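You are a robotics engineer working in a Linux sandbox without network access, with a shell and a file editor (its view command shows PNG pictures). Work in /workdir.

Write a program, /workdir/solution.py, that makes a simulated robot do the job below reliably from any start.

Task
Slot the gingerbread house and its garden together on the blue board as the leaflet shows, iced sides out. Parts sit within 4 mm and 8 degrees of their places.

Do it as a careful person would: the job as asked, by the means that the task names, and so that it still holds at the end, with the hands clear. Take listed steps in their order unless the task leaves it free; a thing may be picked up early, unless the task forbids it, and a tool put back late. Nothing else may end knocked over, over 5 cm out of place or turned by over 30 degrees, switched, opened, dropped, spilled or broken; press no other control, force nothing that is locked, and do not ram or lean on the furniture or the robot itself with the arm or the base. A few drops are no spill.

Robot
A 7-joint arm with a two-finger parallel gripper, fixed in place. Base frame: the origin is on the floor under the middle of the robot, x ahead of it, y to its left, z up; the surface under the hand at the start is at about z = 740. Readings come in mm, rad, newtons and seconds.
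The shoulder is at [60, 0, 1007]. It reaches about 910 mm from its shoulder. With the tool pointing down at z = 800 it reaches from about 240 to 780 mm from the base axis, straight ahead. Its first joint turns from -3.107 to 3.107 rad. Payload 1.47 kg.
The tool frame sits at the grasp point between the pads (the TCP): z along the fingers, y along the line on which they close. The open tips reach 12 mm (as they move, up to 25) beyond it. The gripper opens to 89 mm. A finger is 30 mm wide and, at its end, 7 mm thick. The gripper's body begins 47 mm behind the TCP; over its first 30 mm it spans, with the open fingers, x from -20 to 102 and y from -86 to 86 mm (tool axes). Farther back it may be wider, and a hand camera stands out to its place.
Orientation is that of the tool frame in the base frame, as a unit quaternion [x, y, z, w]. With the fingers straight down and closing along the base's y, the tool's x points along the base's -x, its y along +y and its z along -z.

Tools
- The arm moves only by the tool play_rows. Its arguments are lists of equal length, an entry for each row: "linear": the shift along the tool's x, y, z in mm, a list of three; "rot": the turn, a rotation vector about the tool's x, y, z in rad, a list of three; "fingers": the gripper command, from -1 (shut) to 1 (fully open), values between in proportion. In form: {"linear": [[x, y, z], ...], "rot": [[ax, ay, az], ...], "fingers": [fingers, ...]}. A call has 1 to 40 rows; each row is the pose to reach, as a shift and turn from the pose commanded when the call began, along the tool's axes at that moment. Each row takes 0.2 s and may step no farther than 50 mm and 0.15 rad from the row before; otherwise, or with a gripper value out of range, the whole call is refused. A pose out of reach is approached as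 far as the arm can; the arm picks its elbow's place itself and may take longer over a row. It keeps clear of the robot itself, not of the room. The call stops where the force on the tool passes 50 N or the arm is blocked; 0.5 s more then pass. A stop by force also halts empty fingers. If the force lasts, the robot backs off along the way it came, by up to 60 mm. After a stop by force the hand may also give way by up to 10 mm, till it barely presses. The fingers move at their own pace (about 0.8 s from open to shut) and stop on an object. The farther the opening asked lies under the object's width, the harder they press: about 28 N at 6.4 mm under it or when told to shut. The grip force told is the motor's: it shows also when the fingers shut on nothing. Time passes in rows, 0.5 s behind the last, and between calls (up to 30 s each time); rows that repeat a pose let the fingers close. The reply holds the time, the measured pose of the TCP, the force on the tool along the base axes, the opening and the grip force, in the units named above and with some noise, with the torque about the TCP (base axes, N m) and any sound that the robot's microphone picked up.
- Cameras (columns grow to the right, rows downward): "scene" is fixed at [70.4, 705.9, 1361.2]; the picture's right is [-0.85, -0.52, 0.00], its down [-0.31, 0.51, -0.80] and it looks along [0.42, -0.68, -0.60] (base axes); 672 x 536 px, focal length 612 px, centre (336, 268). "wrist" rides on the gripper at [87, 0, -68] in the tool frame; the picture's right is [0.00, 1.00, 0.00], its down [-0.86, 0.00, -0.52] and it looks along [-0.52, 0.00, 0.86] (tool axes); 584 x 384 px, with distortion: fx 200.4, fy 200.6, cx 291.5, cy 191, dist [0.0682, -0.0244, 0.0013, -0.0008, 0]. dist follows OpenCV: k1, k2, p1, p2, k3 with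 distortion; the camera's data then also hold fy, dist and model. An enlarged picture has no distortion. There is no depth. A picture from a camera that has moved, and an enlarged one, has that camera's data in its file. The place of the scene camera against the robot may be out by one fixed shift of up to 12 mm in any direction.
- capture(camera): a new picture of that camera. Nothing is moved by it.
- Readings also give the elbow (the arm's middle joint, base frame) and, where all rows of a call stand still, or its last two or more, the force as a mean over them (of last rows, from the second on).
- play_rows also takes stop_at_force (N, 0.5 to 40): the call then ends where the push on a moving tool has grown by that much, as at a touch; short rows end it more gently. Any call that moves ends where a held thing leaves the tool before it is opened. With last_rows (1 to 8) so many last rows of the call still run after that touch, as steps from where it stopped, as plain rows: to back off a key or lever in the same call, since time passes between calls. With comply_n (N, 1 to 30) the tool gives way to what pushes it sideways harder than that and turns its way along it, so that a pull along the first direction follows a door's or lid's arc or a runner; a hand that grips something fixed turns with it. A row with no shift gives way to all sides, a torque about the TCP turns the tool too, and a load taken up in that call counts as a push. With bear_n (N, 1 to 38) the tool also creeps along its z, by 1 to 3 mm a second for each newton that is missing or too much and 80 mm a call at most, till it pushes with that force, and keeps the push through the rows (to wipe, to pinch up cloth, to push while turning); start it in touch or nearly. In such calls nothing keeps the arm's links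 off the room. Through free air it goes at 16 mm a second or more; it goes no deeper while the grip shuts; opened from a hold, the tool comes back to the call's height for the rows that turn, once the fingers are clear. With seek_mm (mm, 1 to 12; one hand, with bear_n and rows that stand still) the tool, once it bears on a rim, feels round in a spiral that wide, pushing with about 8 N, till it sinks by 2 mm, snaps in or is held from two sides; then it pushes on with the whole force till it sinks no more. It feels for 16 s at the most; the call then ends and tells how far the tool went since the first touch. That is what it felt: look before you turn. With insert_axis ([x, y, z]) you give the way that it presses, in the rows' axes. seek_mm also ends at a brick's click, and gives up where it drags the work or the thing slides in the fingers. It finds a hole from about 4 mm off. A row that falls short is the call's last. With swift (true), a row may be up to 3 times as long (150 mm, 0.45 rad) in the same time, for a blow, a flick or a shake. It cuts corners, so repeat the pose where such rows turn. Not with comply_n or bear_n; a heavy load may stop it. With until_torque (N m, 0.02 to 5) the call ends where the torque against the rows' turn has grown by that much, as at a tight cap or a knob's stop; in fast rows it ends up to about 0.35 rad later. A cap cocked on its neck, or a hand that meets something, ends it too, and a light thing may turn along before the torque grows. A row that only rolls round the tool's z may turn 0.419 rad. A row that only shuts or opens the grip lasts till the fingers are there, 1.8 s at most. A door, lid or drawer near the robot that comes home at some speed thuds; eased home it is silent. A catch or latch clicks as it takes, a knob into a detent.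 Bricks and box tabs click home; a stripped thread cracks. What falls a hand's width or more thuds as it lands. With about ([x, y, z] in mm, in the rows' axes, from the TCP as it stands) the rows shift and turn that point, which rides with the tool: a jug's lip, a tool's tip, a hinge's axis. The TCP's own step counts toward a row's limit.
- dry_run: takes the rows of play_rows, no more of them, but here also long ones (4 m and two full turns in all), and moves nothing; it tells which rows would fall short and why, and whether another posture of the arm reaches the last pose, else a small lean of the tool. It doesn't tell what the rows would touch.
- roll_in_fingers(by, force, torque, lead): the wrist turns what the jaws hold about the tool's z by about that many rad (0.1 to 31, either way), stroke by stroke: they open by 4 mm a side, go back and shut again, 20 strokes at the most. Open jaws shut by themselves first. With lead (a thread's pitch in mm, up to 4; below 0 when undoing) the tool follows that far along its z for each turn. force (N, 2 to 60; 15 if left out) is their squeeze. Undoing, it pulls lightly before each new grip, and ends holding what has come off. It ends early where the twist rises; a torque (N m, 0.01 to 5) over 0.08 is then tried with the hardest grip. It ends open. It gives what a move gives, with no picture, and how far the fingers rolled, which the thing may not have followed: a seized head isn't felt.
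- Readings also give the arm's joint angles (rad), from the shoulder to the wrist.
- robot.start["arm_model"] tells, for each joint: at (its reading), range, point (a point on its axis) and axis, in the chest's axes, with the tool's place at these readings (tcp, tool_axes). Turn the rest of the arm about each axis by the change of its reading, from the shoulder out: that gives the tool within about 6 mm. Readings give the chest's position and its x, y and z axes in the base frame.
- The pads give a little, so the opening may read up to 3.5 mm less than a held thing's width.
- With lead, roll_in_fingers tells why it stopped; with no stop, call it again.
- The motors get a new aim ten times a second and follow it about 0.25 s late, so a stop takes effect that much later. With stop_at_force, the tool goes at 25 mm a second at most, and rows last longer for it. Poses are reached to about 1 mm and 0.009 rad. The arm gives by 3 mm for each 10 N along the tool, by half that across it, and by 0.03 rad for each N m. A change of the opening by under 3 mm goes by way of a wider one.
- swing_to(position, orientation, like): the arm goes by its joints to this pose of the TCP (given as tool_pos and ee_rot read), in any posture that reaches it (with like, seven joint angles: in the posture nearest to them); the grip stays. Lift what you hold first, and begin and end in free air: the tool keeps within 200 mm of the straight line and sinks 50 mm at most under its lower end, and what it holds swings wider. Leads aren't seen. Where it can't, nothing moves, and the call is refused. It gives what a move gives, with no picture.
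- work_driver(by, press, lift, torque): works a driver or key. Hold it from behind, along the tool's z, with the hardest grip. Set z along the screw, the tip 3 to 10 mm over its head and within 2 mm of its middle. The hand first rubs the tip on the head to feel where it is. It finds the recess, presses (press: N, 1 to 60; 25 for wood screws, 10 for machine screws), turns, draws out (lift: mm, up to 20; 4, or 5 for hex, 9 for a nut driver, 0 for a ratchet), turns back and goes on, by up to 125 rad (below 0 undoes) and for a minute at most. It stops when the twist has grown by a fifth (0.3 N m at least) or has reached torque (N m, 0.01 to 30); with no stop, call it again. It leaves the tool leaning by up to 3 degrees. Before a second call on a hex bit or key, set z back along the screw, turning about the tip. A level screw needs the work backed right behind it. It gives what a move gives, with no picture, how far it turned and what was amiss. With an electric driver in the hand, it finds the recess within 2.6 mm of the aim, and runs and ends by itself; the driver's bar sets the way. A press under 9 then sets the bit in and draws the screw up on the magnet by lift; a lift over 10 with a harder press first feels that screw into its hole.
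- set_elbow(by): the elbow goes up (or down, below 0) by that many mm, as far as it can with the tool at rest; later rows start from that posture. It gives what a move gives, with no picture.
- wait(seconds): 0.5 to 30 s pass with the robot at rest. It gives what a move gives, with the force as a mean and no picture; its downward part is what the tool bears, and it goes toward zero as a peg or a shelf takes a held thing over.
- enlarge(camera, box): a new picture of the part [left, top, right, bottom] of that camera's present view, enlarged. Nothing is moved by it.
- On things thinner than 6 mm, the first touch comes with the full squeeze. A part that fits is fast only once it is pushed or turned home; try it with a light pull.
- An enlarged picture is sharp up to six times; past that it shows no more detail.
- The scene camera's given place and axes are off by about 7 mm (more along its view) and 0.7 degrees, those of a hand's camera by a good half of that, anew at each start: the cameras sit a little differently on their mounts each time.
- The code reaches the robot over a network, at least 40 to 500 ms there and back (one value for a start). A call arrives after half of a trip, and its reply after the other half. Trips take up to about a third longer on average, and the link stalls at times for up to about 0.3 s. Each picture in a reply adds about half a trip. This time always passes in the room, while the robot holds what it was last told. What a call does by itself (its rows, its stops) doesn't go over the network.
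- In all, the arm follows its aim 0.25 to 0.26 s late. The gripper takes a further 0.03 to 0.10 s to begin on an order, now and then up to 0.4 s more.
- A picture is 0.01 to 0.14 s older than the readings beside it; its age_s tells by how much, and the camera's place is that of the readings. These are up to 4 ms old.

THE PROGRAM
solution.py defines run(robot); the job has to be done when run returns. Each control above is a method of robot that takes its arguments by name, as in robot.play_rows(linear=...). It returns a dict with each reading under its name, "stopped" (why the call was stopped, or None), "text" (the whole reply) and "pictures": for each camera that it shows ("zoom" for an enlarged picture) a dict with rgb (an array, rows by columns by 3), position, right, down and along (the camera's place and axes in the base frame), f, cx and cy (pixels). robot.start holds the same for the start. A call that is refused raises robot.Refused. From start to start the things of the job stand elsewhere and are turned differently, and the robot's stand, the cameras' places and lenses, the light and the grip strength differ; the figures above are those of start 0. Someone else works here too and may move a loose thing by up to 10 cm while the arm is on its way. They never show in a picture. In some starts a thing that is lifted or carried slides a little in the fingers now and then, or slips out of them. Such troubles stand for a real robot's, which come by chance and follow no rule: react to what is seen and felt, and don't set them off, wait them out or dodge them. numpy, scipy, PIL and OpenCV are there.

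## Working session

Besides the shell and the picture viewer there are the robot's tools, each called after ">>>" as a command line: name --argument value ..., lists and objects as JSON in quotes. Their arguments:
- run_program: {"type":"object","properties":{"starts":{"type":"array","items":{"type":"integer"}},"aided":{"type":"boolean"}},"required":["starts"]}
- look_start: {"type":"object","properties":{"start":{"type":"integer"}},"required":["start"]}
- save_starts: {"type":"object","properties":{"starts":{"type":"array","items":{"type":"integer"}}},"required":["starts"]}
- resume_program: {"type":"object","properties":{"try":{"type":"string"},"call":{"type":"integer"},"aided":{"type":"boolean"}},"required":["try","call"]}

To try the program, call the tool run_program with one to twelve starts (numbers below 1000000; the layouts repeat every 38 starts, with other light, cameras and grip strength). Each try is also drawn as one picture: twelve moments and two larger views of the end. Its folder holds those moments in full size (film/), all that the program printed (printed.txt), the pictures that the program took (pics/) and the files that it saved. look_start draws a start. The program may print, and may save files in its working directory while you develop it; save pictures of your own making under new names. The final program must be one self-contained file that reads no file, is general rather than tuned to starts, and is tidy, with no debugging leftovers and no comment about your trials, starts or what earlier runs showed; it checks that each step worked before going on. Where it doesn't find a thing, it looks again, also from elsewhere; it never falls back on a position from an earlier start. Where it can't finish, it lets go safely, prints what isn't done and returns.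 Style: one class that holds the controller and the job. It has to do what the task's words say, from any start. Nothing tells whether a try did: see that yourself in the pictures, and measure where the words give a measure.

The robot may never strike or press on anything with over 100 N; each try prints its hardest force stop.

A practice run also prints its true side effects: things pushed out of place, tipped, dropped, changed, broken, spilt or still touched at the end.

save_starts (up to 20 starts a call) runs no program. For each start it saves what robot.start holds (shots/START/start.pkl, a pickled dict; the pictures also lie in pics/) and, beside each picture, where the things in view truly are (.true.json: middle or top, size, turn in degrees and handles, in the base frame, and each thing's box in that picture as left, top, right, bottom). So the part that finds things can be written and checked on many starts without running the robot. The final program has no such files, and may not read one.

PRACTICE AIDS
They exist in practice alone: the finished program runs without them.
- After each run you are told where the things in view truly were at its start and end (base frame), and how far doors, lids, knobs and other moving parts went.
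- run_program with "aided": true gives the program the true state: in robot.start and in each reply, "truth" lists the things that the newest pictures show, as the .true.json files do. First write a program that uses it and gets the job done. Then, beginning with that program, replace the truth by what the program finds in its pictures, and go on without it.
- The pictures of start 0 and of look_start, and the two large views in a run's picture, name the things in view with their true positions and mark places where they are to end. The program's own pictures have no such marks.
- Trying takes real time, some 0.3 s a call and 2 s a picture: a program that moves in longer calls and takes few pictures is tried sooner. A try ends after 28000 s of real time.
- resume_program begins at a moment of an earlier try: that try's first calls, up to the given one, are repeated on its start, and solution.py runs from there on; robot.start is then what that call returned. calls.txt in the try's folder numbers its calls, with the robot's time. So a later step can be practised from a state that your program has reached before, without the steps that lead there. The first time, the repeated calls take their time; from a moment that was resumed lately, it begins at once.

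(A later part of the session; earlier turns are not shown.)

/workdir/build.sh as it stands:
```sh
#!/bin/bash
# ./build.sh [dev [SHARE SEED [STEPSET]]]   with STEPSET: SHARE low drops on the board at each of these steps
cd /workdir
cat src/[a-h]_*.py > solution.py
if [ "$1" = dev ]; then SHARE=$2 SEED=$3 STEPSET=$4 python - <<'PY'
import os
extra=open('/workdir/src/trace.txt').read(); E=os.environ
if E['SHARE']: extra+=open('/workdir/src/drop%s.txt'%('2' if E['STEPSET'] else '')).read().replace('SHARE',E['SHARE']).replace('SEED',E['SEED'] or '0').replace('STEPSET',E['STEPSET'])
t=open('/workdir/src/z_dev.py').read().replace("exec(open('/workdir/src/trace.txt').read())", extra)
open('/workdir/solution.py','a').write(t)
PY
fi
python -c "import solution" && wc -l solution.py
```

```bash
cd /workdir && sed -n 1290,1650p solution.py
```

```text
    def withdraw(self, *first):
        """Raises the hand and what it holds to travelling height, by way of some poses."""
        poses = [*first, *self.rise(first[-1] if first else self.aim, self.held, self.grip)]
        if poses:
            self.glide(poses, [12] * len(first) + [35] * (len(poses) - len(first)))

    # ------------------------------------------------------------ planning

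    def skin(self, thing):
        """Points all over a thing as it stands."""
        if thing.kind not in self.skins:
            self.skins[thing.kind] = surface_points(thing.mesh, 12 if thing.kind == "leaflet" else 6)
        return apply(thing.pose, self.skins[thing.kind])

    def obstacles(self, but, which=None):
        """Points all over the things, or over those that pass a test, but for one of them."""
        return np.concatenate([np.zeros((0, 3)), *map(self.skin, filter(which, without(self.things, [but])))])

    @staticmethod
    def lowest(tool, load=None, grip=None):
        """The height of the lowest point of the hand and its load."""
        points = HAND_CORNERS if load is None else np.r_[HAND_CORNERS, apply(grip, load.mesh.edges[:, 0])]
        return (points @ tool[2, :3]).min() + tool[2, 3]

    def rise(self, tool, load=None, grip=None):
        """The way from a tool pose up to travelling height."""
        height = self.table + TRAVEL_HEIGHT - self.lowest(tool, load, grip)
        return [within_reach(self.model, shift(z=z) @ tool)
                for z in np.linspace(0, height, int(np.ceil(height / 25)) + 1)[1:]] if height > 3 else []

    def clearance(self, tools, opening, load=None, grip=None):
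        """The least gap between the hand and its load at some poses and all else. Gaps at the fingers count fourfold.

        The hand also keeps off the robot's foot, and off the room beside the outermost things: a wall may be close.
        """
        points, spots = self.obstacles(load), np.array(tools)[:, :3, 3]
        points = points[((points > spots.min(axis=0) - 260) & (points < spots.max(axis=0) + 260)).all(axis=1)]
        right, left = min(self.ground[:, 1].min(), -450) - 40, max(self.ground[:, 1].max(), 450) + 40
        boxes = hand_boxes(opening)
        weights, corners, least = np.where(np.arange(len(boxes)) < 4, 4, 1), box_corners(boxes), np.inf
        for tool in tools:
            placed = apply(tool, corners)
            gaps = np.minimum(box_gaps(boxes, apply(inverse(tool), points)),
                              placed[:, 2].reshape(8, -1).min(axis=0) - self.table)
            least = min(least, (gaps * weights).min(), placed[:, 1].min() - right, left - placed[:, 1].max(),
                        np.linalg.norm(placed[:, :2] - self.model.points[1, :2], axis=1).min() - 110)
            if grip is not None:
                least = min(least, box_gaps(bounds(load.mesh)[None], apply(inverse(tool @ grip), points))[0])
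            if least < 0:
                break
        return least

    def arm_is_free(self, joints):
        """Whether the forearm and the wrist keep off the table and all things."""
        bends = arm_line(self.model, joints)[3:]
        line = np.linspace(bends[:-1], bends[1:], 12).reshape(-1, 3)
        return min(cKDTree(line).query(self.obstacles(None))[0].min(), line[:, 2].min() - self.table) > 60

    def approach(self, thing, standing, grasp, offsets, opening):
        """The way between travelling height and where a part in some pose is gripped or let go, with its cost.

        The offsets (in the base frame) are the corners of the first stretch; the last of them is where the hand hovers.
        """
        contact = standing @ inverse(grasp.grip)
        corners = [contact] + [shift(*offset) @ contact @ grasp.back for offset in [(0, 0, 0), *offsets]]
        near = [shift(*(k * (b - a)[:3, 3] / 4)) @ a for a, b in zip(corners, corners[1:]) for k in range(4)
                if not np.allclose(a, b)]
        way = SimpleNamespace(cost=np.inf, offsets=offsets, hover=corners[-1])
        with supposing(thing, standing):
            gap = self.clearance(near, opening)
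            if gap > 3:
                rise = self.rise(way.hover, thing, grasp.grip)
                way.top = (corners + rise)[-1]
                gap = min(gap, self.clearance([way.hover] + rise, opening),
                          self.clearance(rise[1:] + [way.top], opening, thing, grasp.grip) + 3)
        if gap > 3:
            joints, cost = posture(self.model, contact)
            above, short = solve_joints(self.model, np.array([way.hover, way.top]), [joints, joints])
            if short.max() < 1.5 and self.arm_is_free(joints):
                way.cost, way.joints = cost + 0.5 * max(0, 10 - gap), above[1]
        return way

    def approach_to_take(self, thing, grasp):
        """The way to grip a part and lift it; on a slant, if it has fallen to where something hangs over it."""
        standing, first = grasp.tool @ grasp.grip, 0.2 * grasp.lift
        if thing.base or not thing.handled:
            return self.approach(thing, standing, grasp, [first, grasp.lift], grasp.opening)
        if self.clearance([grasp.tool], grasp.opening) > 3:
            skin, others = self.skin(thing), cKDTree(self.obstacles(thing))
            for aside, bearing in [(0, 0), *product((40, 90), range(0, 360, 45))]:
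                offsets = [first, grasp.lift + apply(turn("z", bearing), (aside, 0, 0))]
                if free_run(skin, others, np.linspace(*offsets, 20), 0) == 20:
                    way = self.approach(thing, standing, grasp, offsets, grasp.opening)
                    way.cost += aside / 40
                    if way.cost < np.inf:
                        return way
        return SimpleNamespace(cost=np.inf)

    def strain(self, tools, offsets):
        """A first guess at the cost of tool poses, each with the way up from it; infinite out of reach."""
        raised = tools.copy()
        raised[:, :3, 3] += offsets
        spare = -np.maximum(beyond_reach(self.model, tools), beyond_reach(self.model, raised))
        costs = (lean(tools) / 35) ** 2 + np.maximum(0, 25 - spare) / 15
        return np.where((spare > 5) & (lean(tools) < 68), costs, np.inf)

    def plan(self, thing, goals):
        """The best way to take a part to one of some goals; None if there is none."""
        if not goals:
            return None
        rescue = goals[0].base is not self.board
        options, pairs = grasps(thing, rescue), []
        places, extras = np.array([goal.pose for goal in goals]), np.array([goal.cost for goal in goals])
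        hovers = np.array([entry_offsets(thing.kind, goal.pose)[-1] if goal.base else 60 * UP for goal in goals])
        strains = self.strain(np.array([grasp.tool for grasp in options]), np.array([grasp.lift for grasp in options]))
        for index, grasp in enumerate(options):
            if strains[index] < np.inf and (rescue or thing.kind != "lollipop" or grasp.grip[0, 2] < -0.3):
                costs = strains[index] + grasp.cost + extras + self.strain(places @ inverse(grasp.grip), hovers)
                costs += 3 * sum(max(gap_between(grip, grasp.grip)) < 10 for grip in thing.failed_grips)
                pairs += [(costs[k], index, k) for k in np.argsort(costs)[:24] if costs[k] < np.inf]
        picks, best = {}, SimpleNamespace(cost=np.inf)
        for cost, index, k in sorted(pairs):
            grasp, (place, _, base) = options[index], goals[k]
            if cost >= best.cost - 1:
                break
            if index not in picks:
                picks[index] = self.approach_to_take(thing, grasp)
            cost += picks[index].cost
            if cost < best.cost - 1:
                up = uphill(place @ inverse(grasp.grip))
                offsets = entry_offsets(thing.kind, place) if base else [15 * up, 60 * up]
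                put = self.approach(thing, place, grasp, offsets, grasp.release)
                if cost + put.cost < best.cost:
                    best = SimpleNamespace(cost=cost + put.cost, index=index, grasp=grasp, base=base, goal=place,
                                           pick=picks[index], put=put)
        return best if best.cost < np.inf else None

    def free_slots(self, thing):
        """The goals in the racks where there is room for a plate."""
        if thing.kind in ("roof", "lollipop"):
            return []
        others = cKDTree(self.obstacles(thing, is_part))
        goals = [Goal(slot.pose, 0.0, rack) for rack in self.things for slot in rack_parts(rack)]
        return [goal for goal in goals if others.query(self.skin(make_thing(thing.kind, goal.pose)))[0].min() > 10]

    def free_rests(self, thing, lies):
        """Yields poses in which a part can lie on bare table among the kit in one of some ways, the handiest first."""
        spots = lattice(np.maximum(self.ground.min(axis=0) + 45, (280, -500)),
                        np.minimum(self.ground.max(axis=0) - 45, (720, 500)), 15).reshape(-1, 2)
        others = cKDTree(self.obstacles(thing)[:, :2])
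        room, radius = others.query(spots)[0], np.linalg.norm(spots - self.model.points[1, :2], axis=1)
        merit = np.minimum(room, 130) - np.abs(radius - 450) / 6 - np.maximum(np.abs(spots[:, 1]) - 350, 0) / 2
        chosen = []
        for k in np.argsort(-merit):
            if room[k] > 40 and len(chosen) < 6 and all(np.linalg.norm(spots[k] - other) > 80 for other in chosen):
                chosen.append(spots[k])
        for spot, yaw, rest in product(chosen, (0, -45, 45, -90, 90), lies):
            rest = shift(*spot, self.table + 0.3) @ turn("z", bearing_of(spot) + yaw) @ rest
            if others.query(self.skin(make_thing(thing.kind, rest))[:, :2])[0].min() > 15:
                yield rest

    def plan_stopover(self, thing, goals):
        """A way to lay a part on the table so that it can be taken on from there to one of some goals."""
        for rest in self.free_rests(thing, rests(thing.kind)):
            with supposing(thing, rest):
                onward = self.plan(thing, goals)
            tips = [Goal(tipped(thing.mesh, rest, bearing, angle), 2 + angle / 20, None)
                    for bearing, angle in product(range(0, 360, 30), (20, 40, 60))]
            if onward and (plan := self.plan(thing, [Goal(rest, 0.0, None)] + tips)):
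                return plan
        return None

    def plan_move(self, thing, place):
        """The best way to take a part to its place; else to a rack or the table, from where it can be taken on."""
        final = [Goal(self.board.pose @ place @ seat, cost, self.board) for seat, cost in seats(thing.kind)]
        if plan := self.plan(thing, final):
            return plan
        slots = []
        for goal in self.free_slots(thing):
            with supposing(thing, goal.pose):
                if onward := self.plan(thing, final):
                    slots += [Goal(goal.pose @ turn("z", yaw), onward.cost / 3, goal.base) for yaw in (0, 180)]
        if plan := self.plan(thing, slots):
            return plan
        elsewhere = self.free_rests(thing, [turn("z", yaw) @ as_it_lies(thing) for yaw in (0, 180)])
        elsewhere = [Goal(rest, 0.0, None) for rest in elsewhere]
        if not self.plan(thing, elsewhere):
            return None
        if plan := self.plan_stopover(thing, slots or final):
            return plan
        for goal in elsewhere:
            with supposing(thing, goal.pose):
                onward = self.plan(thing, slots) or self.plan_stopover(thing, slots or final)
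            if onward and (plan := self.plan(thing, [goal])):
                return plan
        return self.plan(thing, [goal for goal in elsewhere if gap_between(goal.pose, thing.pose)[0] > 60])

    def plan_shove(self, thing):
        """The best way to push or drag a part that can't be gripped to where it has more room; None for no way."""
        skin, points, options = self.skin(thing), self.obstacles(thing), []
        others = cKDTree(points[points[:, 2] > skin[:, 2].min() + 2.5])
        flat = thing.kind != "lollipop" and abs((thing.pose @ plate_frame(thing.kind))[2, 1]) > 0.9
        for bearing in range(0, 360, 15):
            course = shift(*thing.pose[:3, 3]) @ turn("z", bearing)
            ways = np.outer(np.arange(0, 81, 5), course[:3, 0])
            trail = skin + ways[:free_run(skin, others, ways, 4), None]
            rooms = np.minimum(others.query([trail, trail + 50 * UP])[0], 60).mean(axis=(0, 2))
            spots = trail[..., :2].mean(axis=1)
            beyond = np.abs(spots - spots.clip(self.ground.min(axis=0), self.ground.max(axis=0))).sum(axis=1)
            merits = rooms / 4 - np.linalg.norm(spots - (450, 0), axis=1) / 25 - beyond
            tried = sum(max(gap_between(course, each)) < 20 for each in thing.shoves)
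            for last in {merits.argmax(), merits.argmax() // 2}:
                if merits[last] > merits[0] + 0.3:
                    for tool, cost, drag in shoves(skin, bearing, self.table, flat):
                        way = ways[last] + (0 if drag else 6) * course[:3, 0]
                        cost += self.strain(np.array([tool, shift(*way) @ tool]), 60 * UP).max()
                        options.append((cost - merits[last] + 3 * tried, tool, way, drag, course))
        for cost, tool, way, drag, course in sorted(options, key=lambda option: option[0]):
            if cost < np.inf and self.clearance(np.linspace(tool, shift(*way) @ tool, 12), 0, thing) > 3:
                touch = SimpleNamespace(grip=inverse(tool) @ thing.pose, back=np.eye(4))
                plan = self.approach(thing, thing.pose, touch, [60 * UP], 0)
                if plan.cost < np.inf:
                    plan.start, plan.way, plan.drag, plan.course = tool, way, drag, course
                    return plan
        return None

    # ------------------------------------------------------------ looking

    def lens(self):
        """The camera's given pose in the tool's frame."""
        return nudge(np.mean(self.lenses, axis=0))

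    def enlarged(self, name, place, points):
        """A picture from a camera at some place, enlarged round some points."""
        full = self.robot.start["pictures"][name]
        size = np.array(full["rgb"].shape[1::-1])
        middle = half = size / 2
        if points is not None:
            local = apply(inverse(place), points)
            pixels = (full["cx"], full["cy"]) + full["f"] * local[:, :2] / np.maximum(local[:, 2:], 20)
            pixels = np.clip(pixels, 0, size)
            half = size * np.clip((np.ptp(pixels, axis=0) / size).max() * 0.55, 0.09, 0.5)
            middle = np.clip((pixels.min(axis=0) + pixels.max(axis=0)) / 2, half, size - half)
        box = np.r_[middle - half, middle + half].round().astype(int).tolist()
        return self.robot.enlarge(camera=name, box=box)["pictures"]["zoom"]

    def picture(self, points=None):
        """A view from the hand's camera."""
        self.note(self.robot.wait(seconds=0.5), self.aim)
        picture = self.enlarged("wrist", self.tool @ self.lens() @ self.mount.pose, points)
        self.lenses.append(as_six(inverse(self.tool) @ camera_pose(picture)))
        tool = camera_pose(picture) @ inverse(self.lens())
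        view = make_view(picture, self.mount, moved(hand_mesh(self.reply["grip_width"]), tool))
        view.tool = tool
        return view

    def side_views(self, points=None):
        """A view from the room's camera, or none if that camera's place isn't known well."""
        if not self.tripod.trusted:
            return []
        picture = self.enlarged("scene", camera_pose(self.robot.start["pictures"]["scene"]) @ self.tripod.pose, points)
        hand = moved(hand_mesh(self.reply["grip_width"], whole=True), self.tool)
        return [make_view(picture, self.tripod, join([hand, arm_mesh(self.model, self.joints)]))]

    def look(self, points, toward, distance=240):
        """A view of some points from travelling height, as nearly from the given direction as the arm allows."""
        target = (points.min(axis=0) + points.max(axis=0)) / 2
        homeward = unit(np.r_[self.model.points[1, :2] - target[:2], 0])
        options = []
        for blend, roll in product((0, 0.3, -0.3, 0.6, -0.6, 1, -1, 1.5), range(0, 360, 20)):
            along = -unit(unit(toward) + blend * homeward + 0.5 * abs(blend) * UP)
            right = unit(np.cross(along, (1, 0, 0)))
            tool = pose(target - distance * along, np.c_[right, np.cross(along, right), along])
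            tool = tool @ turn("z", roll) @ inverse(self.lens())
            tool = shift(*along / along[2] * max(0, self.table + TRAVEL_HEIGHT - self.lowest(tool))) @ tool
            if beyond_reach(self.model, tool) < -15 and lean(tool) < 65:
                options.append((4 * abs(blend) + (lean(tool) / 30) ** 2, tool))
        best = (np.inf, None, None)
        for cost, tool in sorted(options, key=lambda option: option[0]):
            if cost < best[0] - 1 and self.clearance([tool], WIDEST) > 15:
                joints, more = posture(self.model, tool, self.joints)
                best = min(best, (cost + more, tool, joints), key=lambda option: option[0])
        if best[1] is None:
            raise RuntimeError("there is no pose to look from")
        self.set_fingers(WIDEST)
        self.swing(*best[1:])
        return self.picture(points)

    def survey(self, radius, height, tilt, bearings):
        """Yields views of the whole table, one after the other."""
        self.set_fingers(WIDEST)
        for bearing in sorted(bearings, reverse=self.tool[1, 3] > 0):
            spot = shift(*self.model.points[1, :2]) @ turn("z", bearing) @ shift(radius, 0, self.table + height)
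            tool = spot @ turn("z", 180) @ turn("y", tilt) @ DOWN @ shift(*-self.lens()[:3, 3])
            tool = within_reach(self.model, tool)
            self.swing(tool, posture(self.model, tool, self.joints)[0])
            yield self.picture()

    def riders(self, base):
        return [thing for thing in self.things if thing.base is base]

    def carry_along(self, base, before, but=()):
        """Moves what stands in the board or a rack as that has moved."""
        for rider in without(self.riders(base), but):
            rider.pose = base.pose @ inverse(before) @ rider.pose

    def measure(self, views, base, parts, doubt):
        """Fits some loose parts to the views, and with them the board or rack, whose other parts go along."""
        free = list(parts)
        if any(view.mount is self.tripod for view in views):
            free.append(loose(self.tripod, (0.5, 0.5, 0.5, 0.03, 0.03, 0.03)))
        if base is None:
            return fit(views, free, self.things, doubt)
        before = base.pose
        fit(views, [loose(base, STEADY)] + free, self.things, doubt)
        self.carry_along(base, before, [play.body for play in parts])

    @staticmethod
    def expect(thing, support):
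        """Makes sure that the latest view bore a thing out."""
        thing.lost = thing.latest < support
        if thing.lost:
            raise RuntimeError(f"the {thing.kind} isn't where it was")

    # ------------------------------------------------------------ knowing where things are

    def note_ground(self, thing):
        self.ground = np.r_[self.ground, apply(thing.pose, thing.mesh.edges[:, 0])[:, :2]]

    def locate(self, views, thing):
        """Looks for a thing on the table, and moves it there with what stands in it. Tells whether it was found."""
        riders = self.riders(thing)
        known = without(self.things, [thing, *riders])
        found = (find_lollipop(views, known, self.table) if thing.kind == "lollipop"
                 else find_solid(views, grouped(thing, riders), known, self.table))
        if found is None:
            return False
        before, thing.pose, thing.base = thing.pose, found, None
        self.carry_along(thing, before)
        self.note_ground(thing)
        return True

    def find(self, views, kind):
        """Adds one more thing of a kind, if it shows in the views."""
        thing = make_thing(kind, np.eye(4))
        known, self.things = self.things, [*self.things, thing, *rack_parts(thing)]
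        if not self.locate(views, thing):
            self.things = known
        return self.things is not known

    def find_all(self, views, kinds):
        """Finds things of these kinds, with more rounds of views as long as some are missing. Returns those."""
        for more in SURVEYS:
            if kinds:
                seen = views if views and more is SURVEYS[0] else list(self.survey(*more))
                kinds = [kind for kind in kinds if not self.find(seen, kind)]
        return kinds

    def require(self, views, kinds):
        if missing := self.find_all(views, kinds):
```

```bash
cd /workdir && sed -n 1650,2021p solution.py
```

```text
        if missing := self.find_all(views, kinds):
            raise RuntimeError(f"the {' and the '.join(missing)} can't be found")

    def calibrate(self, views):
        """Finds where the hand's camera really sits, and with that the board, the known racks and the table."""
        bases = [thing for thing in self.things if not is_part(thing)]
        wholes = [grouped(base, self.riders(base)) for base in bases]
        for whole in wholes:
            whole.pose = shift(*whole.pose[:3, 3]) @ turn("z", bearing_of(whole.pose[:, 0]))
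        free = [loose(self.mount, (4, 4, 8, 0.6, 0.6, 0.6), np.eye(4))]
        free += [loose(whole, (20, 20, 20, 0.1, 0.1, 3)) for whole in wholes]
        fit(views, free, [thing for thing in self.things if thing.kind == "leaflet"], 16)
        if wholes[0].support < 0.6:
            raise RuntimeError("the board didn't show as it should")
        self.table = wholes[0].pose[2, 3] - 12
        for base, whole in zip(bases, wholes):
            before, base.pose = base.pose, whole.pose
            base.pose[2, 3] = self.table + (12 if base is self.board else 10)
            self.carry_along(base, before)

    def calibrate_tripod(self, views):
        """Finds where the room's camera really stands, from the board and the racks."""
        wholes = [grouped(base, self.riders(base)) for base in self.things if not is_part(base)]
        for chosen, doubt in ((wholes[:1], 40), (wholes, 8)):
            free = [loose(self.tripod, (10, 10, 12, 0.7, 0.7, 0.7))] + [loose(whole, [0.01] * 6) for whole in chosen]
            fit(views, free, wholes, doubt)
        self.tripod.trusted = wholes[0].support > 0.7

    def get_bearings(self):
        views, side_views = [], []
        self.things, self.tripod.trusted = [], True
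        for view in self.survey(*SURVEYS[0]):
            views.append(view)
            side_views += self.side_views()
        self.things += filter(None, [find_leaflet(views, self.table)])
        self.require(views, ["board"])
        self.board = self.things[-1]
        corners = apply(self.board.pose, box_corners(np.array([[(-110, -80, 0), (110, 80, 0)]])))
        close = [self.look(corners, slanted(self.board.pose[:3, 3], bearing, slope), 300)
                 for bearing, slope in ((-90, 0.6), (0, 0.6), (90, 0.6), (180, 0.05))]
        self.calibrate(views + close)
        self.require(views, list(SLOTS))
        self.calibrate(views + close)
        self.calibrate_tripod(side_views)
        self.find_all(views, ["roof", "roof", "lollipop", "lollipop"])

    def examine_base(self, base):
        """Measures the board or a rack from above. Returns the views."""
        views, riders = [self.look(extent(base, 35), UP, 300)], self.riders(base)
        whole = grouped(base, riders)
        fit(views, [loose(whole, (10, 10, 0.3, 0.05, 0.05, 5))], without(self.things, [base, *riders]), 12)
        before, base.pose, base.latest = base.pose, whole.pose, whole.latest
        self.carry_along(base, before)
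        return views

    def examine(self, thing):
        """Measures a part from close by: from two sides, unless it stands untouched in a rack. Returns the views."""
        homeward = np.r_[unit(self.model.points[1, :2] - thing.pose[:2, 3]), 0]
        if thing.kind == "lollipop":
            toward, along = UP, thing.pose[:3, 2]
        else:
            face = (thing.pose @ plate_frame(thing.kind))[:3, 1]
            toward = along = UP + face * np.sign(face @ (UP + 0.25 * homeward))
        across = unit(np.cross(along + 0.1 * homeward, UP))
        racked = thing.base and thing.base is not self.board and not (thing.lost or thing.handled)
        points = extent(thing, 35 if thing.base or thing.lost else 15)
        views = [self.look(points, unit(toward) + aside * across) for aside in ((0,) if racked else (-0.45, 0.45))]
        spread = ANYHOW if thing.kind == "lollipop" else STANDING if racked else LET_GO
        self.measure(views, thing.base, [loose(thing, spread)], 6)
        if thing.kind == "lollipop" and not thing.base:
            rolled = fit_lollipop(views, thing.pose[:3, 3], without(self.things, [thing]), self.table)
            if rolled.support > thing.support:
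                thing.pose, thing.support, thing.latest = rolled.pose, rolled.support, rolled.latest
        return views

    def search(self, views, thing):
        """Looks from all sides at the spots where some views suggest a part. Tells whether it was found there."""
        known, size = without(self.things, [thing]), np.ptp(bounds(thing.mesh), axis=0).max()
        for spot in likely_spots(views, thing, known, self.table):
            points = spot + box_corners(np.array([[(-1, -1, -0.3), (1, 1, 0.3)]])) * (25 + size / 2)
            close = [self.look(points, slanted(spot, bearing, 0.7)) for bearing in (135, 45, -45, -135)]
            found = (fit_lollipop(close, spot, known, self.table) if thing.kind == "lollipop"
                     else fit_plate(close, thing, spot, known, self.table))
            if found.support > 0.55:
                thing.pose, thing.base = found.pose, None
                self.note_ground(thing)
                return True
        return False

    def track_down(self, thing):
        """Finds a lost thing again: where it was, else anywhere on the table."""
        views = self.examine(thing) if is_part(thing) else self.examine_base(thing)
        found = thing.latest > 0.65
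        for more in SURVEYS:
            if found:
                break
            latest = list(self.survey(*more))
            views += latest
            if is_part(thing):
                found = self.search(views, thing)
            elif self.locate(latest, thing):
                self.examine_base(thing)
                found = thing.latest > 0.65
        if not found:
            raise RuntimeError(f"the {thing.kind} can't be found")
        thing.lost = False

    def check_icing(self, view, thing):
        """Turns the pose of a part round if its iced side isn't the one supposed."""
        if HANDLING[thing.kind].symmetry == 360:
            share, area = icing_share(view, thing, self.things)
            if area > 300 and (share > 0.012) != (thing.pose[:3, 1] @ (camera(view) - thing.pose)[:3, 3] < 0):
                thing.pose = thing.pose @ turn("z", 180)

    def inspect(self, thing):
        """Measures a part that is to be taken. Returns the views."""
        if thing.lost:
            self.track_down(thing)
        views = self.examine(thing)
        if thing.base:
            thing.base.lost = thing.latest < 0.6
        self.expect(thing, 0.6 if thing.base else 0.45)
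        self.check_icing(views[0], thing)
        return views

    # ------------------------------------------------------------ handling

    def pick(self, thing, views, plan):
        thing.handled = True
        self.swing(plan.pick.top, plan.pick.joints)
        self.set_fingers(plan.grasp.opening)
        self.come_down(plan.pick.hover)
        views = views + [self.picture(extent(thing, 15))]
        self.measure(views, None, [loose(thing, STANDING)], 3)
        if thing.base:
            thing.base.lost = thing.latest < 0.45
        self.expect(thing, 0.45 if thing.base else 0.25)
        grasp = grasps(thing, rescue=True)[plan.index]
        thing.failed_grips.append(grasp.grip)       # until the part is lifted
        contact = self.tool @ inverse(views[-1].tool) @ grasp.tool
        way_out = [shift(*offset) @ contact for offset in plan.pick.offsets]
        close, hover = (stop @ grasp.back for stop in way_out)
        self.follow([hover, close, contact], (10, 5, 2), stop_at_force=5)
        if gap_between(self.aim, contact)[0] > 2.5:
            self.withdraw(self.aim @ grasp.back, close, hover)
            raise RuntimeError(f"the fingers met something on the way to the {thing.kind}")
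        standing = grasp.tool @ grasp.grip
        if grasp.sink:
            self.follow([shift(*-grasp.sink * standing[:3, 2]) @ contact], 1, stop_at_force=2)
            grasp.grip = inverse(self.aim) @ contact @ grasp.grip
        self.set_fingers(max(grasp.width - GENTLE, NARROWEST_GENTLE) if thing.kind == "door" else 0.0)
        if self.reply["gripper_force"] < 1.5 or not grasp.width / 2 < self.reply["grip_width"] < grasp.width + 3:
            self.set_fingers(grasp.opening)
            self.withdraw(self.aim @ grasp.back, close, hover)
            raise RuntimeError(f"the fingers didn't shut on the {thing.kind}")
        self.source = SimpleNamespace(base=thing.base, goal=standing, put=plan.pick, grasp=grasp,
                                      width=self.reply["grip_width"])
        self.held, self.grip, self.target, thing.base = thing, grasp.grip, plan, None
        self.withdraw(*way_out)
        thing.failed_grips.pop()

    def shove(self, thing, plan):
        """Moves a part along with the shut fingers, until it meets something at the most."""
        thing.shoves.append(plan.course)
        self.swing(plan.top, plan.joints)
        self.set_fingers(0.0)
        self.come_down(plan.hover)
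        if plan.drag:
            self.follow([plan.start, shift(z=-8) @ plan.start], (5, 1), stop_at_force=2)
            self.follow([self.aim] * 3 + [shift(*plan.way) @ self.aim], 3, stop_at_force=6, bear_n=2.5)
            self.aim = self.tool
        else:
            self.follow([plan.start, shift(*plan.way) @ plan.start], 4, stop_at_force=4)
        thing.pose, thing.lost = shift(*(self.tool - plan.start)[:2, 3]) @ thing.pose, True
        self.withdraw(shift(*3 * UP - 5 * unit(plan.way)) @ self.aim)

    def let_go(self, plan, place, *way_out):
        self.held.pose, self.held.base = place, plan.base
        self.held = self.grip = None
        self.set_fingers(plan.grasp.release)
        self.withdraw(*(stop @ plan.grasp.back for stop in (self.aim, *way_out)))

    def lay_down(self, plan):
        """Lowers the held part at a plan's goal until it touches, and lets it go."""
        contact = plan.goal @ inverse(self.grip)
        close, hover = (shift(*offset) @ contact for offset in plan.put.offsets)
        self.swing(plan.put.top, plan.put.joints)
        self.come_down(hover)
        self.follow([close, contact], (5, 2), stop_at_force=3)
        self.held.lost = True
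        self.let_go(plan, plan.goal, close, hover)

    def mates(self, kind):
        """The placed parts that a kind of part slots into, with their places."""
        return [(thing, STEPS[step][1]) for step, thing in self.placed.items() if thing.kind == HANDLING[kind].mate]

    def line_up(self, base, seat):
        """Measures the held part, which may have slid, against a seat in the board or a rack.

        Returns the part's goal and the pose to command for it.
        """
        thing, mates = self.held, self.mates(self.held.kind) if base is self.board else []
        thing.pose = self.tool @ self.grip
        points = np.r_[extent(thing, 8), extent(make_thing(thing.kind, base.pose @ seat), 45)]
        view = self.picture(points)
        views = self.side_views(points) + [view]
        thing.pose = view.tool @ self.grip
        downward = -uphill(view.tool)
        slid = (self.grip - self.source.grasp.grip)[:3, 3] @ view.tool[:3, :3].T @ downward
        shift_fit(views, thing, self.things, np.outer(np.arange(-2 * round(slid / 2) - 2, 36 - slid, 2), downward), 1)
        spread = ((2, 0.5, 2, 2, 8, 2) if base is not self.board
                  else (1, 0.3, 1, 1, 1, 1) if thing.kind in ("roof", "lollipop") else (1, 0.3, 1, 0.3, 1, 0.3))
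        self.measure(views, base, [loose(thing, spread, view.tool)] + [loose(mate, SEATED) for mate, _ in mates], 5)
        self.grip = inverse(view.tool) @ thing.pose
        if thing.kind == "lollipop":
            self.grip = as_far_as_taken(self.grip, self.source.grasp.grip, self.lens())
        self.expect(base, 0.65 if base is self.board else 0.4)
        if thing.support < 0.3:
            raise RuntimeError(f"the {thing.kind} doesn't show in the fingers as it should")
        goal = base.pose @ seat
        drifts = [mate_drift(mate, base.pose @ place, goal) for mate, place in mates]
        if thing.kind != "door" and drifts:
            goal = shift(*np.mean(drifts, axis=0)) @ goal
        return goal, self.tool @ inverse(view.tool) @ goal @ inverse(self.grip)

    def slot_in(self, plan):
        """Takes the held part to a plan's goal in the board or a rack, and lets it go once it is in."""
        thing, handling, base = self.held, HANDLING[self.held.kind], plan.base
        seat, home = inverse(base.pose) @ plan.goal, handling.home if base is self.board else 7
        self.swing(plan.put.top, plan.put.joints)
        goal, contact = self.line_up(base, seat)
        self.come_down(shift(*entry_offsets(thing.kind, goal)[-1]) @ contact)
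        for aside in FEELING:
            goal, contact = self.line_up(base, seat)
            axis, contact = goal[:3, 2], shift(*goal[:3, :2] @ aside) @ contact
            entry, hover = (shift(*offset) @ contact for offset in entry_offsets(thing.kind, goal))
            slid = max(0, axis @ (contact[:3, 3] - (goal @ inverse(self.source.grasp.grip))[:3, 3]))
            way = [hover, entry] + [shift(*axis * depth) @ contact for depth in (handling.entry - 5, 5, -1 - slid)]
            self.follow(way, (5, 3, 2, 5, 1.5), stop_at_force=handling.push)
            way_out = [stop for stop in (entry, hover) if (stop - self.tool)[:3, 3] @ axis > 0]
            if (self.tool - contact)[:3, 3] @ axis > home:
                contact = self.line_up(base, seat)[1]
            if (self.tool - contact)[:3, 3] @ axis <= home:
                return self.let_go(plan, goal, *way_out)
            self.glide(way_out, 8)
        raise RuntimeError(f"the {thing.kind} wouldn't go in")

    def put_back(self):
        """Returns the held part to where it was taken from, to be gripped in another way next time."""
        self.held.failed_grips.append(self.source.grasp.grip)
        self.withdraw()
        if self.source.base and self.source.base is not self.board:
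            try:
                return self.slot_in(self.source)
            except RuntimeError as trouble:
                print("Putting it back:", trouble)
                self.withdraw()
        if self.held:
            self.lay_down(self.source)

    # ------------------------------------------------------------ the steps

    def fetch(self, step):
        """Picks up a part for a step, by way of the table and a rack if need be. Returns the plan for it."""
        kind, place = STEPS[step]
        if sum(thing.kind == kind for thing in self.things) < sum(each == kind for each, _ in STEPS[:step + 1]):
            self.find_all([], [kind])
        spare = [thing for thing in without(self.things, self.placed.values()) if thing.kind == kind]
        for thing in sorted(spare, key=lambda thing: not thing.handled):
            for _ in range(4):
                views = self.inspect(thing)
                plan = self.plan_move(thing, place)
                if plan is None:
                    if thing.base or not (plan := self.plan_shove(thing)):
                        break
                    self.shove(thing, plan)
                    continue
                self.pick(thing, views, plan)
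                if plan.base is self.board:
                    return plan
                if plan.base:
                    self.slot_in(plan)
                else:
                    self.lay_down(plan)
        raise RuntimeError(f"no {kind} can be reached")

    def sits(self, step, thing):
        """Looks whether a part sits in the place of a step; when in doubt, from a second side too."""
        views = []
        for aside in (0, 1):
            place = self.board.pose @ STEPS[step][1]
            outward = {"roof": 0.3 * place[:3, 2], "lollipop": -self.board.pose[:3, 1]}.get(thing.kind, -place[:3, 1])
            points = np.r_[extent(make_thing(thing.kind, place), 10), extent(self.board, 0)]
            view = self.look(points, UP + 0.8 * outward + 0.5 * aside * unit(np.cross(outward, UP)), 280)
            views += self.side_views(points) + [view]
            thing.pose = turned_like(thing.kind, place, thing.pose)
            shift_fit(views, thing, self.things, seating_errors(thing.kind, place), 2.5)
            mates = [loose(mate, SEATED) for mate, _ in self.mates(thing.kind)]
            self.measure(views, self.board, [loose(thing, LET_GO)] + mates, 5)
            self.expect(self.board, 0.65)
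            if thing.support > 0.55:
                self.check_icing(view, thing)
            distance, angle = misfit(thing, self.board.pose @ STEPS[step][1])
            if thing.support > 0.55 and distance < 3.5 + aside / 2 and angle < 7 + aside:
                return True
        thing.lost = thing.support < 0.55
        return False

    def do_step(self, step):
        kind = STEPS[step][0]
        for thing in without(self.riders(self.board), self.placed.values()):
            if thing.kind == kind and self.sits(step, thing):
                break
        else:
            plan, thing = self.fetch(step), self.held
            self.slot_in(plan)
            if not self.sits(step, thing):
                raise RuntimeError(f"the {kind} doesn't sit in its place")
        self.placed[step] = thing

    def review(self):
        """Looks at the whole from two sides, and takes the parts that no longer sit off the list of placed ones."""
        points = np.r_[extent(self.board, 0), extent(self.board, -40) + 140 * UP]
        views = [self.look(points, UP + 0.7 * side * self.board.pose[:3, :2].sum(axis=1), 300) for side in (1, -1)]
        self.measure(views, self.board, [loose(thing, LET_GO) for thing in self.placed.values()], 4)
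        self.expect(self.board, 0.65)
        locked = {HANDLING[thing.kind].mate for thing in self.placed.values()}
        doubtful = [step for step, thing in self.placed.items() if thing.kind not in locked
                    and (thing.support < 0.55 or misfit(thing, self.board.pose @ STEPS[step][1])[0] > 3.5)]
        for step in doubtful:
            if not self.sits(step, self.placed[step]):
                del self.placed[step]

    def clear_hand(self):
        if self.held:
            self.put_back()
        self.withdraw()

    def persist(self, name, action, *arguments):
        """Does something; as long as it goes wrong, sets things right and tries again. Tells whether it worked."""
        for _ in range(TRIES):
            try:
                self.clear_hand()
                for thing in self.things:
                    if thing.lost:
                        self.track_down(thing)
                action(*arguments)
                return True
            except (RuntimeError, ValueError, IndexError, cv2.error, self.robot.Refused) as trouble:
                print(f"{name}: {trouble}")
        return False

    def missing(self):
        return [step for step in range(len(STEPS)) if step not in self.placed]

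    def build(self):
        going = self.persist("Looking round", self.get_bearings)
        for _ in range(3):
            if going and self.missing():
                going = (all(self.persist(f"Part {step + 1}", self.do_step, step) for step in self.missing())
                         and self.persist("Looking it over", self.review))
        if self.missing():
            for thing in self.things:
                thing.lost = False
            self.persist("Letting go", self.clear_hand)
            print("Not in place:", ", ".join(STEPS[step][0] for step in self.missing()))
        else:
            print("The house and its garden stand.")


def run(robot):
    HouseBuilder(robot).build()
```

```bash
cd /workdir && ./build.sh dev
```

```text
2149 solution.py
```

>>> run_program --starts '[24,99,11,30]' --aided true

```text
start 24: the program ran to its end; ended at 865 s after 491 calls; force stops 0; side effects: none; picture: runs/044_start24/film.png
truly, at the start (base frame, mm): house board middle [468.0, -43.0, 754.0], turned 174.0 degrees; gingerbread side wall middle [497.0, 206.0, 784.0], turned -100.0 degrees; gingerbread gable middle [613.0, 185.0, 800.0], turned -100.0 degrees; gingerbread roof panel middle [440.0, 381.0, 753.0], turned -137.0 degrees; striped lollipop middle [607.0, -365.0, 748.0], turned 90.0 degrees; gingerbread side wall middle [554.0, 196.0, 784.0], turned -100.0 degrees; gingerbread gable middle [673.0, 175.0, 800.0], turned -100.0 degrees; gingerbread roof panel middle [555.0, -540.0, 753.0], turned -120.0 degrees; striped lollipop middle [504.0, -395.0, 754.0], turned 179.0 degrees; chimney ridge middle [454.0, -280.0, 784.0], turned -115.0 degrees; biscuit door middle [424.0, -208.0, 775.0], turned -115.0 degrees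; gingerbread fence middle [389.0, -283.0, 770.0], turned -115.0 degrees; short tree half middle [525.0, -268.0, 780.0], turned -115.0 degrees; tall tree half middle [492.0, -341.0, 792.0], turned -115.0 degrees; biscuit rack middle [484.0, -294.0, 753.0], turned -115.0 degrees
truly, at the end (base frame, mm): house board middle [468.0, -43.0, 754.0], turned 174.0 degrees; gingerbread side wall middle [535.0, -73.0, 786.0], turned 83.0 degrees; gingerbread gable middle [500.0, -29.0, 802.0], turned 174.0 degrees; gingerbread roof panel middle [449.0, -62.0, 840.0], turned 173.0 degrees; striped lollipop middle [468.0, 26.0, 786.0], turned 65.0 degrees; gingerbread side wall middle [455.0, -64.0, 786.0], turned -97.0 degrees; gingerbread gable middle [490.0, -108.0, 802.0], turned -6.0 degrees; gingerbread roof panel middle [541.0, -74.0, 840.0], turned -7.0 degrees; striped lollipop middle [540.0, 19.0, 786.0], turned 25.0 degrees; chimney ridge middle [495.0, -69.0, 866.0], turned -96.0 degrees; biscuit door middle [501.0, -20.0, 777.0], turned 173.0 degrees; gingerbread fence middle [400.0, 30.0, 772.0], turned 173.0 degrees; short tree half middle [379.0, -69.0, 782.0], turned -6.0 degrees; tall tree half middle [379.0, -68.0, 794.0], turned -97.0 degrees; biscuit rack middle [586.0, 190.0, 751.0], turned -100.0 degrees; leaflet middle [782.0, -140.0, 873.0], turned -86.0 degrees
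[245] Part 8: the roof slipped out of the fingers
[487] The house and its garden stand.

start 99: the program ran to its end; ended at 1027 s after 586 calls; force stops 0; side effects: none; picture: runs/044_start99/film.png
truly, at the start (base frame, mm): house board middle [491.0, 8.0, 754.0], turned -83.0 degrees; gingerbread side wall middle [471.0, 248.0, 784.0], turned -91.0 degrees; gingerbread gable middle [588.0, 247.0, 800.0], turned -91.0 degrees; gingerbread roof panel middle [506.0, 414.0, 753.0], turned -14.0 degrees; striped lollipop middle [722.0, -303.0, 748.0], turned 23.0 degrees; gingerbread side wall middle [528.0, 248.0, 784.0], turned -91.0 degrees; gingerbread gable middle [649.0, 246.0, 800.0], turned -91.0 degrees; gingerbread roof panel middle [528.0, -442.0, 753.0], turned -176.0 degrees; striped lollipop middle [681.0, -157.0, 754.0], turned -34.0 degrees; chimney ridge middle [534.0, -234.0, 784.0], turned -95.0 degrees; biscuit door middle [481.0, -176.0, 775.0], turned -95.0 degrees; gingerbread fence middle [475.0, -259.0, 770.0], turned -95.0 degrees; short tree half middle [597.0, -198.0, 780.0], turned -95.0 degrees; tall tree half middle [591.0, -278.0, 792.0], turned -95.0 degrees; biscuit rack middle [561.0, 247.0, 751.0], turned -91.0 degrees
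truly, at the end (base frame, mm): house board middle [491.0, 8.0, 754.0], turned -83.0 degrees; gingerbread side wall middle [505.0, 81.0, 786.0], turned -173.0 degrees; gingerbread gable middle [470.0, 38.0, 802.0], turned -84.0 degrees; gingerbread roof panel middle [513.0, -4.0, 840.0], turned 96.0 degrees; striped lollipop middle [424.0, -5.0, 786.0], turned 140.0 degrees; gingerbread side wall middle [513.0, 1.0, 786.0], turned 6.0 degrees; gingerbread gable middle [548.0, 46.0, 802.0], turned 96.0 degrees; gingerbread roof panel middle [505.0, 88.0, 840.0], turned 96.0 degrees; striped lollipop middle [416.0, 67.0, 786.0], turned 51.0 degrees; chimney ridge middle [509.0, 41.0, 866.0], turned -174.0 degrees; biscuit door middle [460.0, 36.0, 777.0], turned -84.0 degrees; gingerbread fence middle [434.0, -74.0, 772.0], turned -84.0 degrees; short tree half middle [535.0, -73.0, 782.0], turned 96.0 degrees; tall tree half middle [536.0, -74.0, 794.0], turned 6.0 degrees; biscuit rack middle [561.0, 247.0, 751.0], turned -91.0 degrees; biscuit rack middle [567.0, -236.0, 753.0], turned -94.0 degrees
[116] Part 4: the gable slipped out of the fingers
[230] Part 7: the roof slipped out of the fingers
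[273] Part 7: the roof slipped out of the fingers
[365] Part 8: the roof slipped out of the fingers
[586] The house and its garden stand.

start 11: the program ran to its end; ended at 797 s after 459 calls; force stops 0; side effects: none; picture: runs/044_start11/film.png
truly, at the start (base frame, mm): house board middle [441.0, -4.0, 754.0], turned -21.0 degrees; gingerbread side wall middle [504.0, 224.0, 784.0], turned -85.0 degrees; gingerbread gable middle [620.0, 235.0, 800.0], turned -85.0 degrees; gingerbread roof panel middle [527.0, 420.0, 753.0], turned -91.0 degrees; striped lollipop middle [653.0, -107.0, 748.0], turned -60.0 degrees; gingerbread side wall middle [561.0, 229.0, 784.0], turned -85.0 degrees; gingerbread gable middle [681.0, 240.0, 800.0], turned -85.0 degrees; gingerbread roof panel middle [530.0, -381.0, 753.0], turned -90.0 degrees; striped lollipop middle [575.0, -467.0, 748.0], turned -112.0 degrees; chimney ridge middle [562.0, -235.0, 784.0], turned -94.0 degrees; biscuit door middle [509.0, -179.0, 775.0], turned -94.0 degrees; gingerbread fence middle [503.0, -261.0, 770.0], turned -94.0 degrees; short tree half middle [624.0, -199.0, 780.0], turned -94.0 degrees; tall tree half middle [619.0, -279.0, 792.0], turned -94.0 degrees; biscuit rack middle [595.0, -237.0, 753.0], turned -94.0 degrees
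truly, at the end (base frame, mm): house board middle [441.0, -4.0, 754.0], turned -21.0 degrees; gingerbread side wall middle [384.0, 42.0, 786.0], turned -111.0 degrees; gingerbread gable middle [407.0, -10.0, 802.0], turned -21.0 degrees; gingerbread roof panel middle [378.0, 45.0, 840.0], turned -21.0 degrees; striped lollipop middle [422.0, -70.0, 786.0], turned -128.0 degrees; gingerbread side wall middle [458.0, 13.0, 786.0], turned 69.0 degrees; gingerbread gable middle [436.0, 65.0, 802.0], turned 159.0 degrees; gingerbread roof panel middle [465.0, 12.0, 840.0], turned -21.0 degrees; striped lollipop middle [355.0, -42.0, 786.0], turned -171.0 degrees; chimney ridge middle [421.0, 28.0, 866.0], turned 69.0 degrees; biscuit door middle [403.0, -18.0, 777.0], turned -22.0 degrees; gingerbread fence middle [488.0, -93.0, 772.0], turned -21.0 degrees; short tree half middle [534.0, -3.0, 782.0], turned 159.0 degrees; tall tree half middle [534.0, -4.0, 794.0], turned 68.0 degrees; biscuit rack middle [596.0, -237.0, 753.0], turned -94.0 degrees
[241] Part 8: the roof isn't where it was
[459] The house and its garden stand.

start 30: the program ran to its end; ended at 800 s after 417 calls; force stops 0; side effects: none; picture: runs/044_start30/film.png
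truly, at the start (base frame, mm): house board middle [460.0, -26.0, 754.0], turned -166.0 degrees; gingerbread side wall middle [437.0, 220.0, 784.0], turned -85.0 degrees; gingerbread gable middle [554.0, 230.0, 800.0], turned -85.0 degrees; gingerbread roof panel middle [566.0, 411.0, 753.0], turned -93.0 degrees; striped lollipop middle [613.0, -206.0, 754.0], turned 31.0 degrees; gingerbread side wall middle [494.0, 225.0, 784.0], turned -85.0 degrees; gingerbread gable middle [614.0, 235.0, 800.0], turned -85.0 degrees; gingerbread roof panel middle [519.0, -473.0, 753.0], turned 123.0 degrees; striped lollipop middle [726.0, -375.0, 748.0], turned 167.0 degrees; chimney ridge middle [519.0, -295.0, 784.0], turned -90.0 degrees; biscuit door middle [462.0, -242.0, 775.0], turned -90.0 degrees; gingerbread fence middle [462.0, -325.0, 770.0], turned -90.0 degrees; short tree half middle [579.0, -255.0, 780.0], turned -90.0 degrees; tall tree half middle [579.0, -335.0, 792.0], turned -90.0 degrees; biscuit rack middle [527.0, 227.0, 751.0], turned -85.0 degrees
truly, at the end (base frame, mm): house board middle [460.0, -26.0, 754.0], turned -166.0 degrees; gingerbread side wall middle [534.0, -31.0, 786.0], turned 104.0 degrees; gingerbread gable middle [486.0, -1.0, 802.0], turned -166.0 degrees; gingerbread roof panel middle [540.0, -29.0, 840.0], turned 14.0 degrees; striped lollipop middle [509.0, 57.0, 786.0], turned -47.0 degrees; gingerbread side wall middle [456.0, -51.0, 786.0], turned -75.0 degrees; gingerbread gable middle [505.0, -80.0, 802.0], turned 14.0 degrees; gingerbread roof panel middle [451.0, -52.0, 840.0], turned -166.0 degrees; striped lollipop middle [439.0, 38.0, 786.0], turned -1.0 degrees; chimney ridge middle [495.0, -42.0, 866.0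], turned -76.0 degrees; biscuit door middle [483.0, 7.0, 777.0], turned -166.0 degrees; gingerbread fence middle [370.0, 20.0, 772.0], turned -166.0 degrees; short tree half middle [385.0, -81.0, 782.0], turned 14.0 degrees; tall tree half middle [385.0, -82.0, 794.0], turned -76.0 degrees; biscuit rack middle [527.0, 227.0, 751.0], turned -85.0 degrees; leaflet middle [825.0, -36.0, 873.0], turned -93.0 degrees
[417] The house and its garden stand.
```

```bash
cd /workdir && cat t46.py | head -40; for r in runs/044_*; do echo $r; grep -ciE "leant|blocked|bump|struck" $r/trace.txt $r/calls.txt; done; ls runs/044_start24 | head -20
```

```text
import pickle,glob,numpy as np,re
np.set_printoptions(precision=2,suppress=True,linewidth=200)
A=[];M=[];hard=[]
for f in sorted(glob.glob('runs/0[34]*/log.pkl')):
    if int(f[5:8])<33: continue
    L=pickle.load(open(f,'rb')); low=[]
    for c in L['calls']:
        r=c['reply']
        if c['name']=='swing_to':
            q=c['kw']['like']; A.append(q)
            if q[5]<0.3: low.append((c['n'],np.round(q,1).tolist()))
        if 'joint angles' in r: M.append(r['joint angles'])
        if 'leant' in r['text']: hard.append((f,c['n'],re.search('.*leant.*',r['text']).group(0)))
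    if low: print(f[5:-8],len(low),low[:3])
A=np.array(A);M=np.array(M)
print(len(A),np.percentile(A,[0,0.1,1,50,99,99.9,100],axis=0)); print(np.percentile(M,[0,0.1,1,50,99,99.9,100],axis=0)); print(hard)
runs/044_start11
runs/044_start11/trace.txt:0
runs/044_start11/calls.txt:0
runs/044_start24
runs/044_start24/trace.txt:0
runs/044_start24/calls.txt:0
runs/044_start30
runs/044_start30/trace.txt:0
runs/044_start30/calls.txt:0
runs/044_start99
runs/044_start99/trace.txt:0
runs/044_start99/calls.txt:0
calls.txt
film
film.png
log.pkl
pics
printed.txt
solution.py
trace.txt
```

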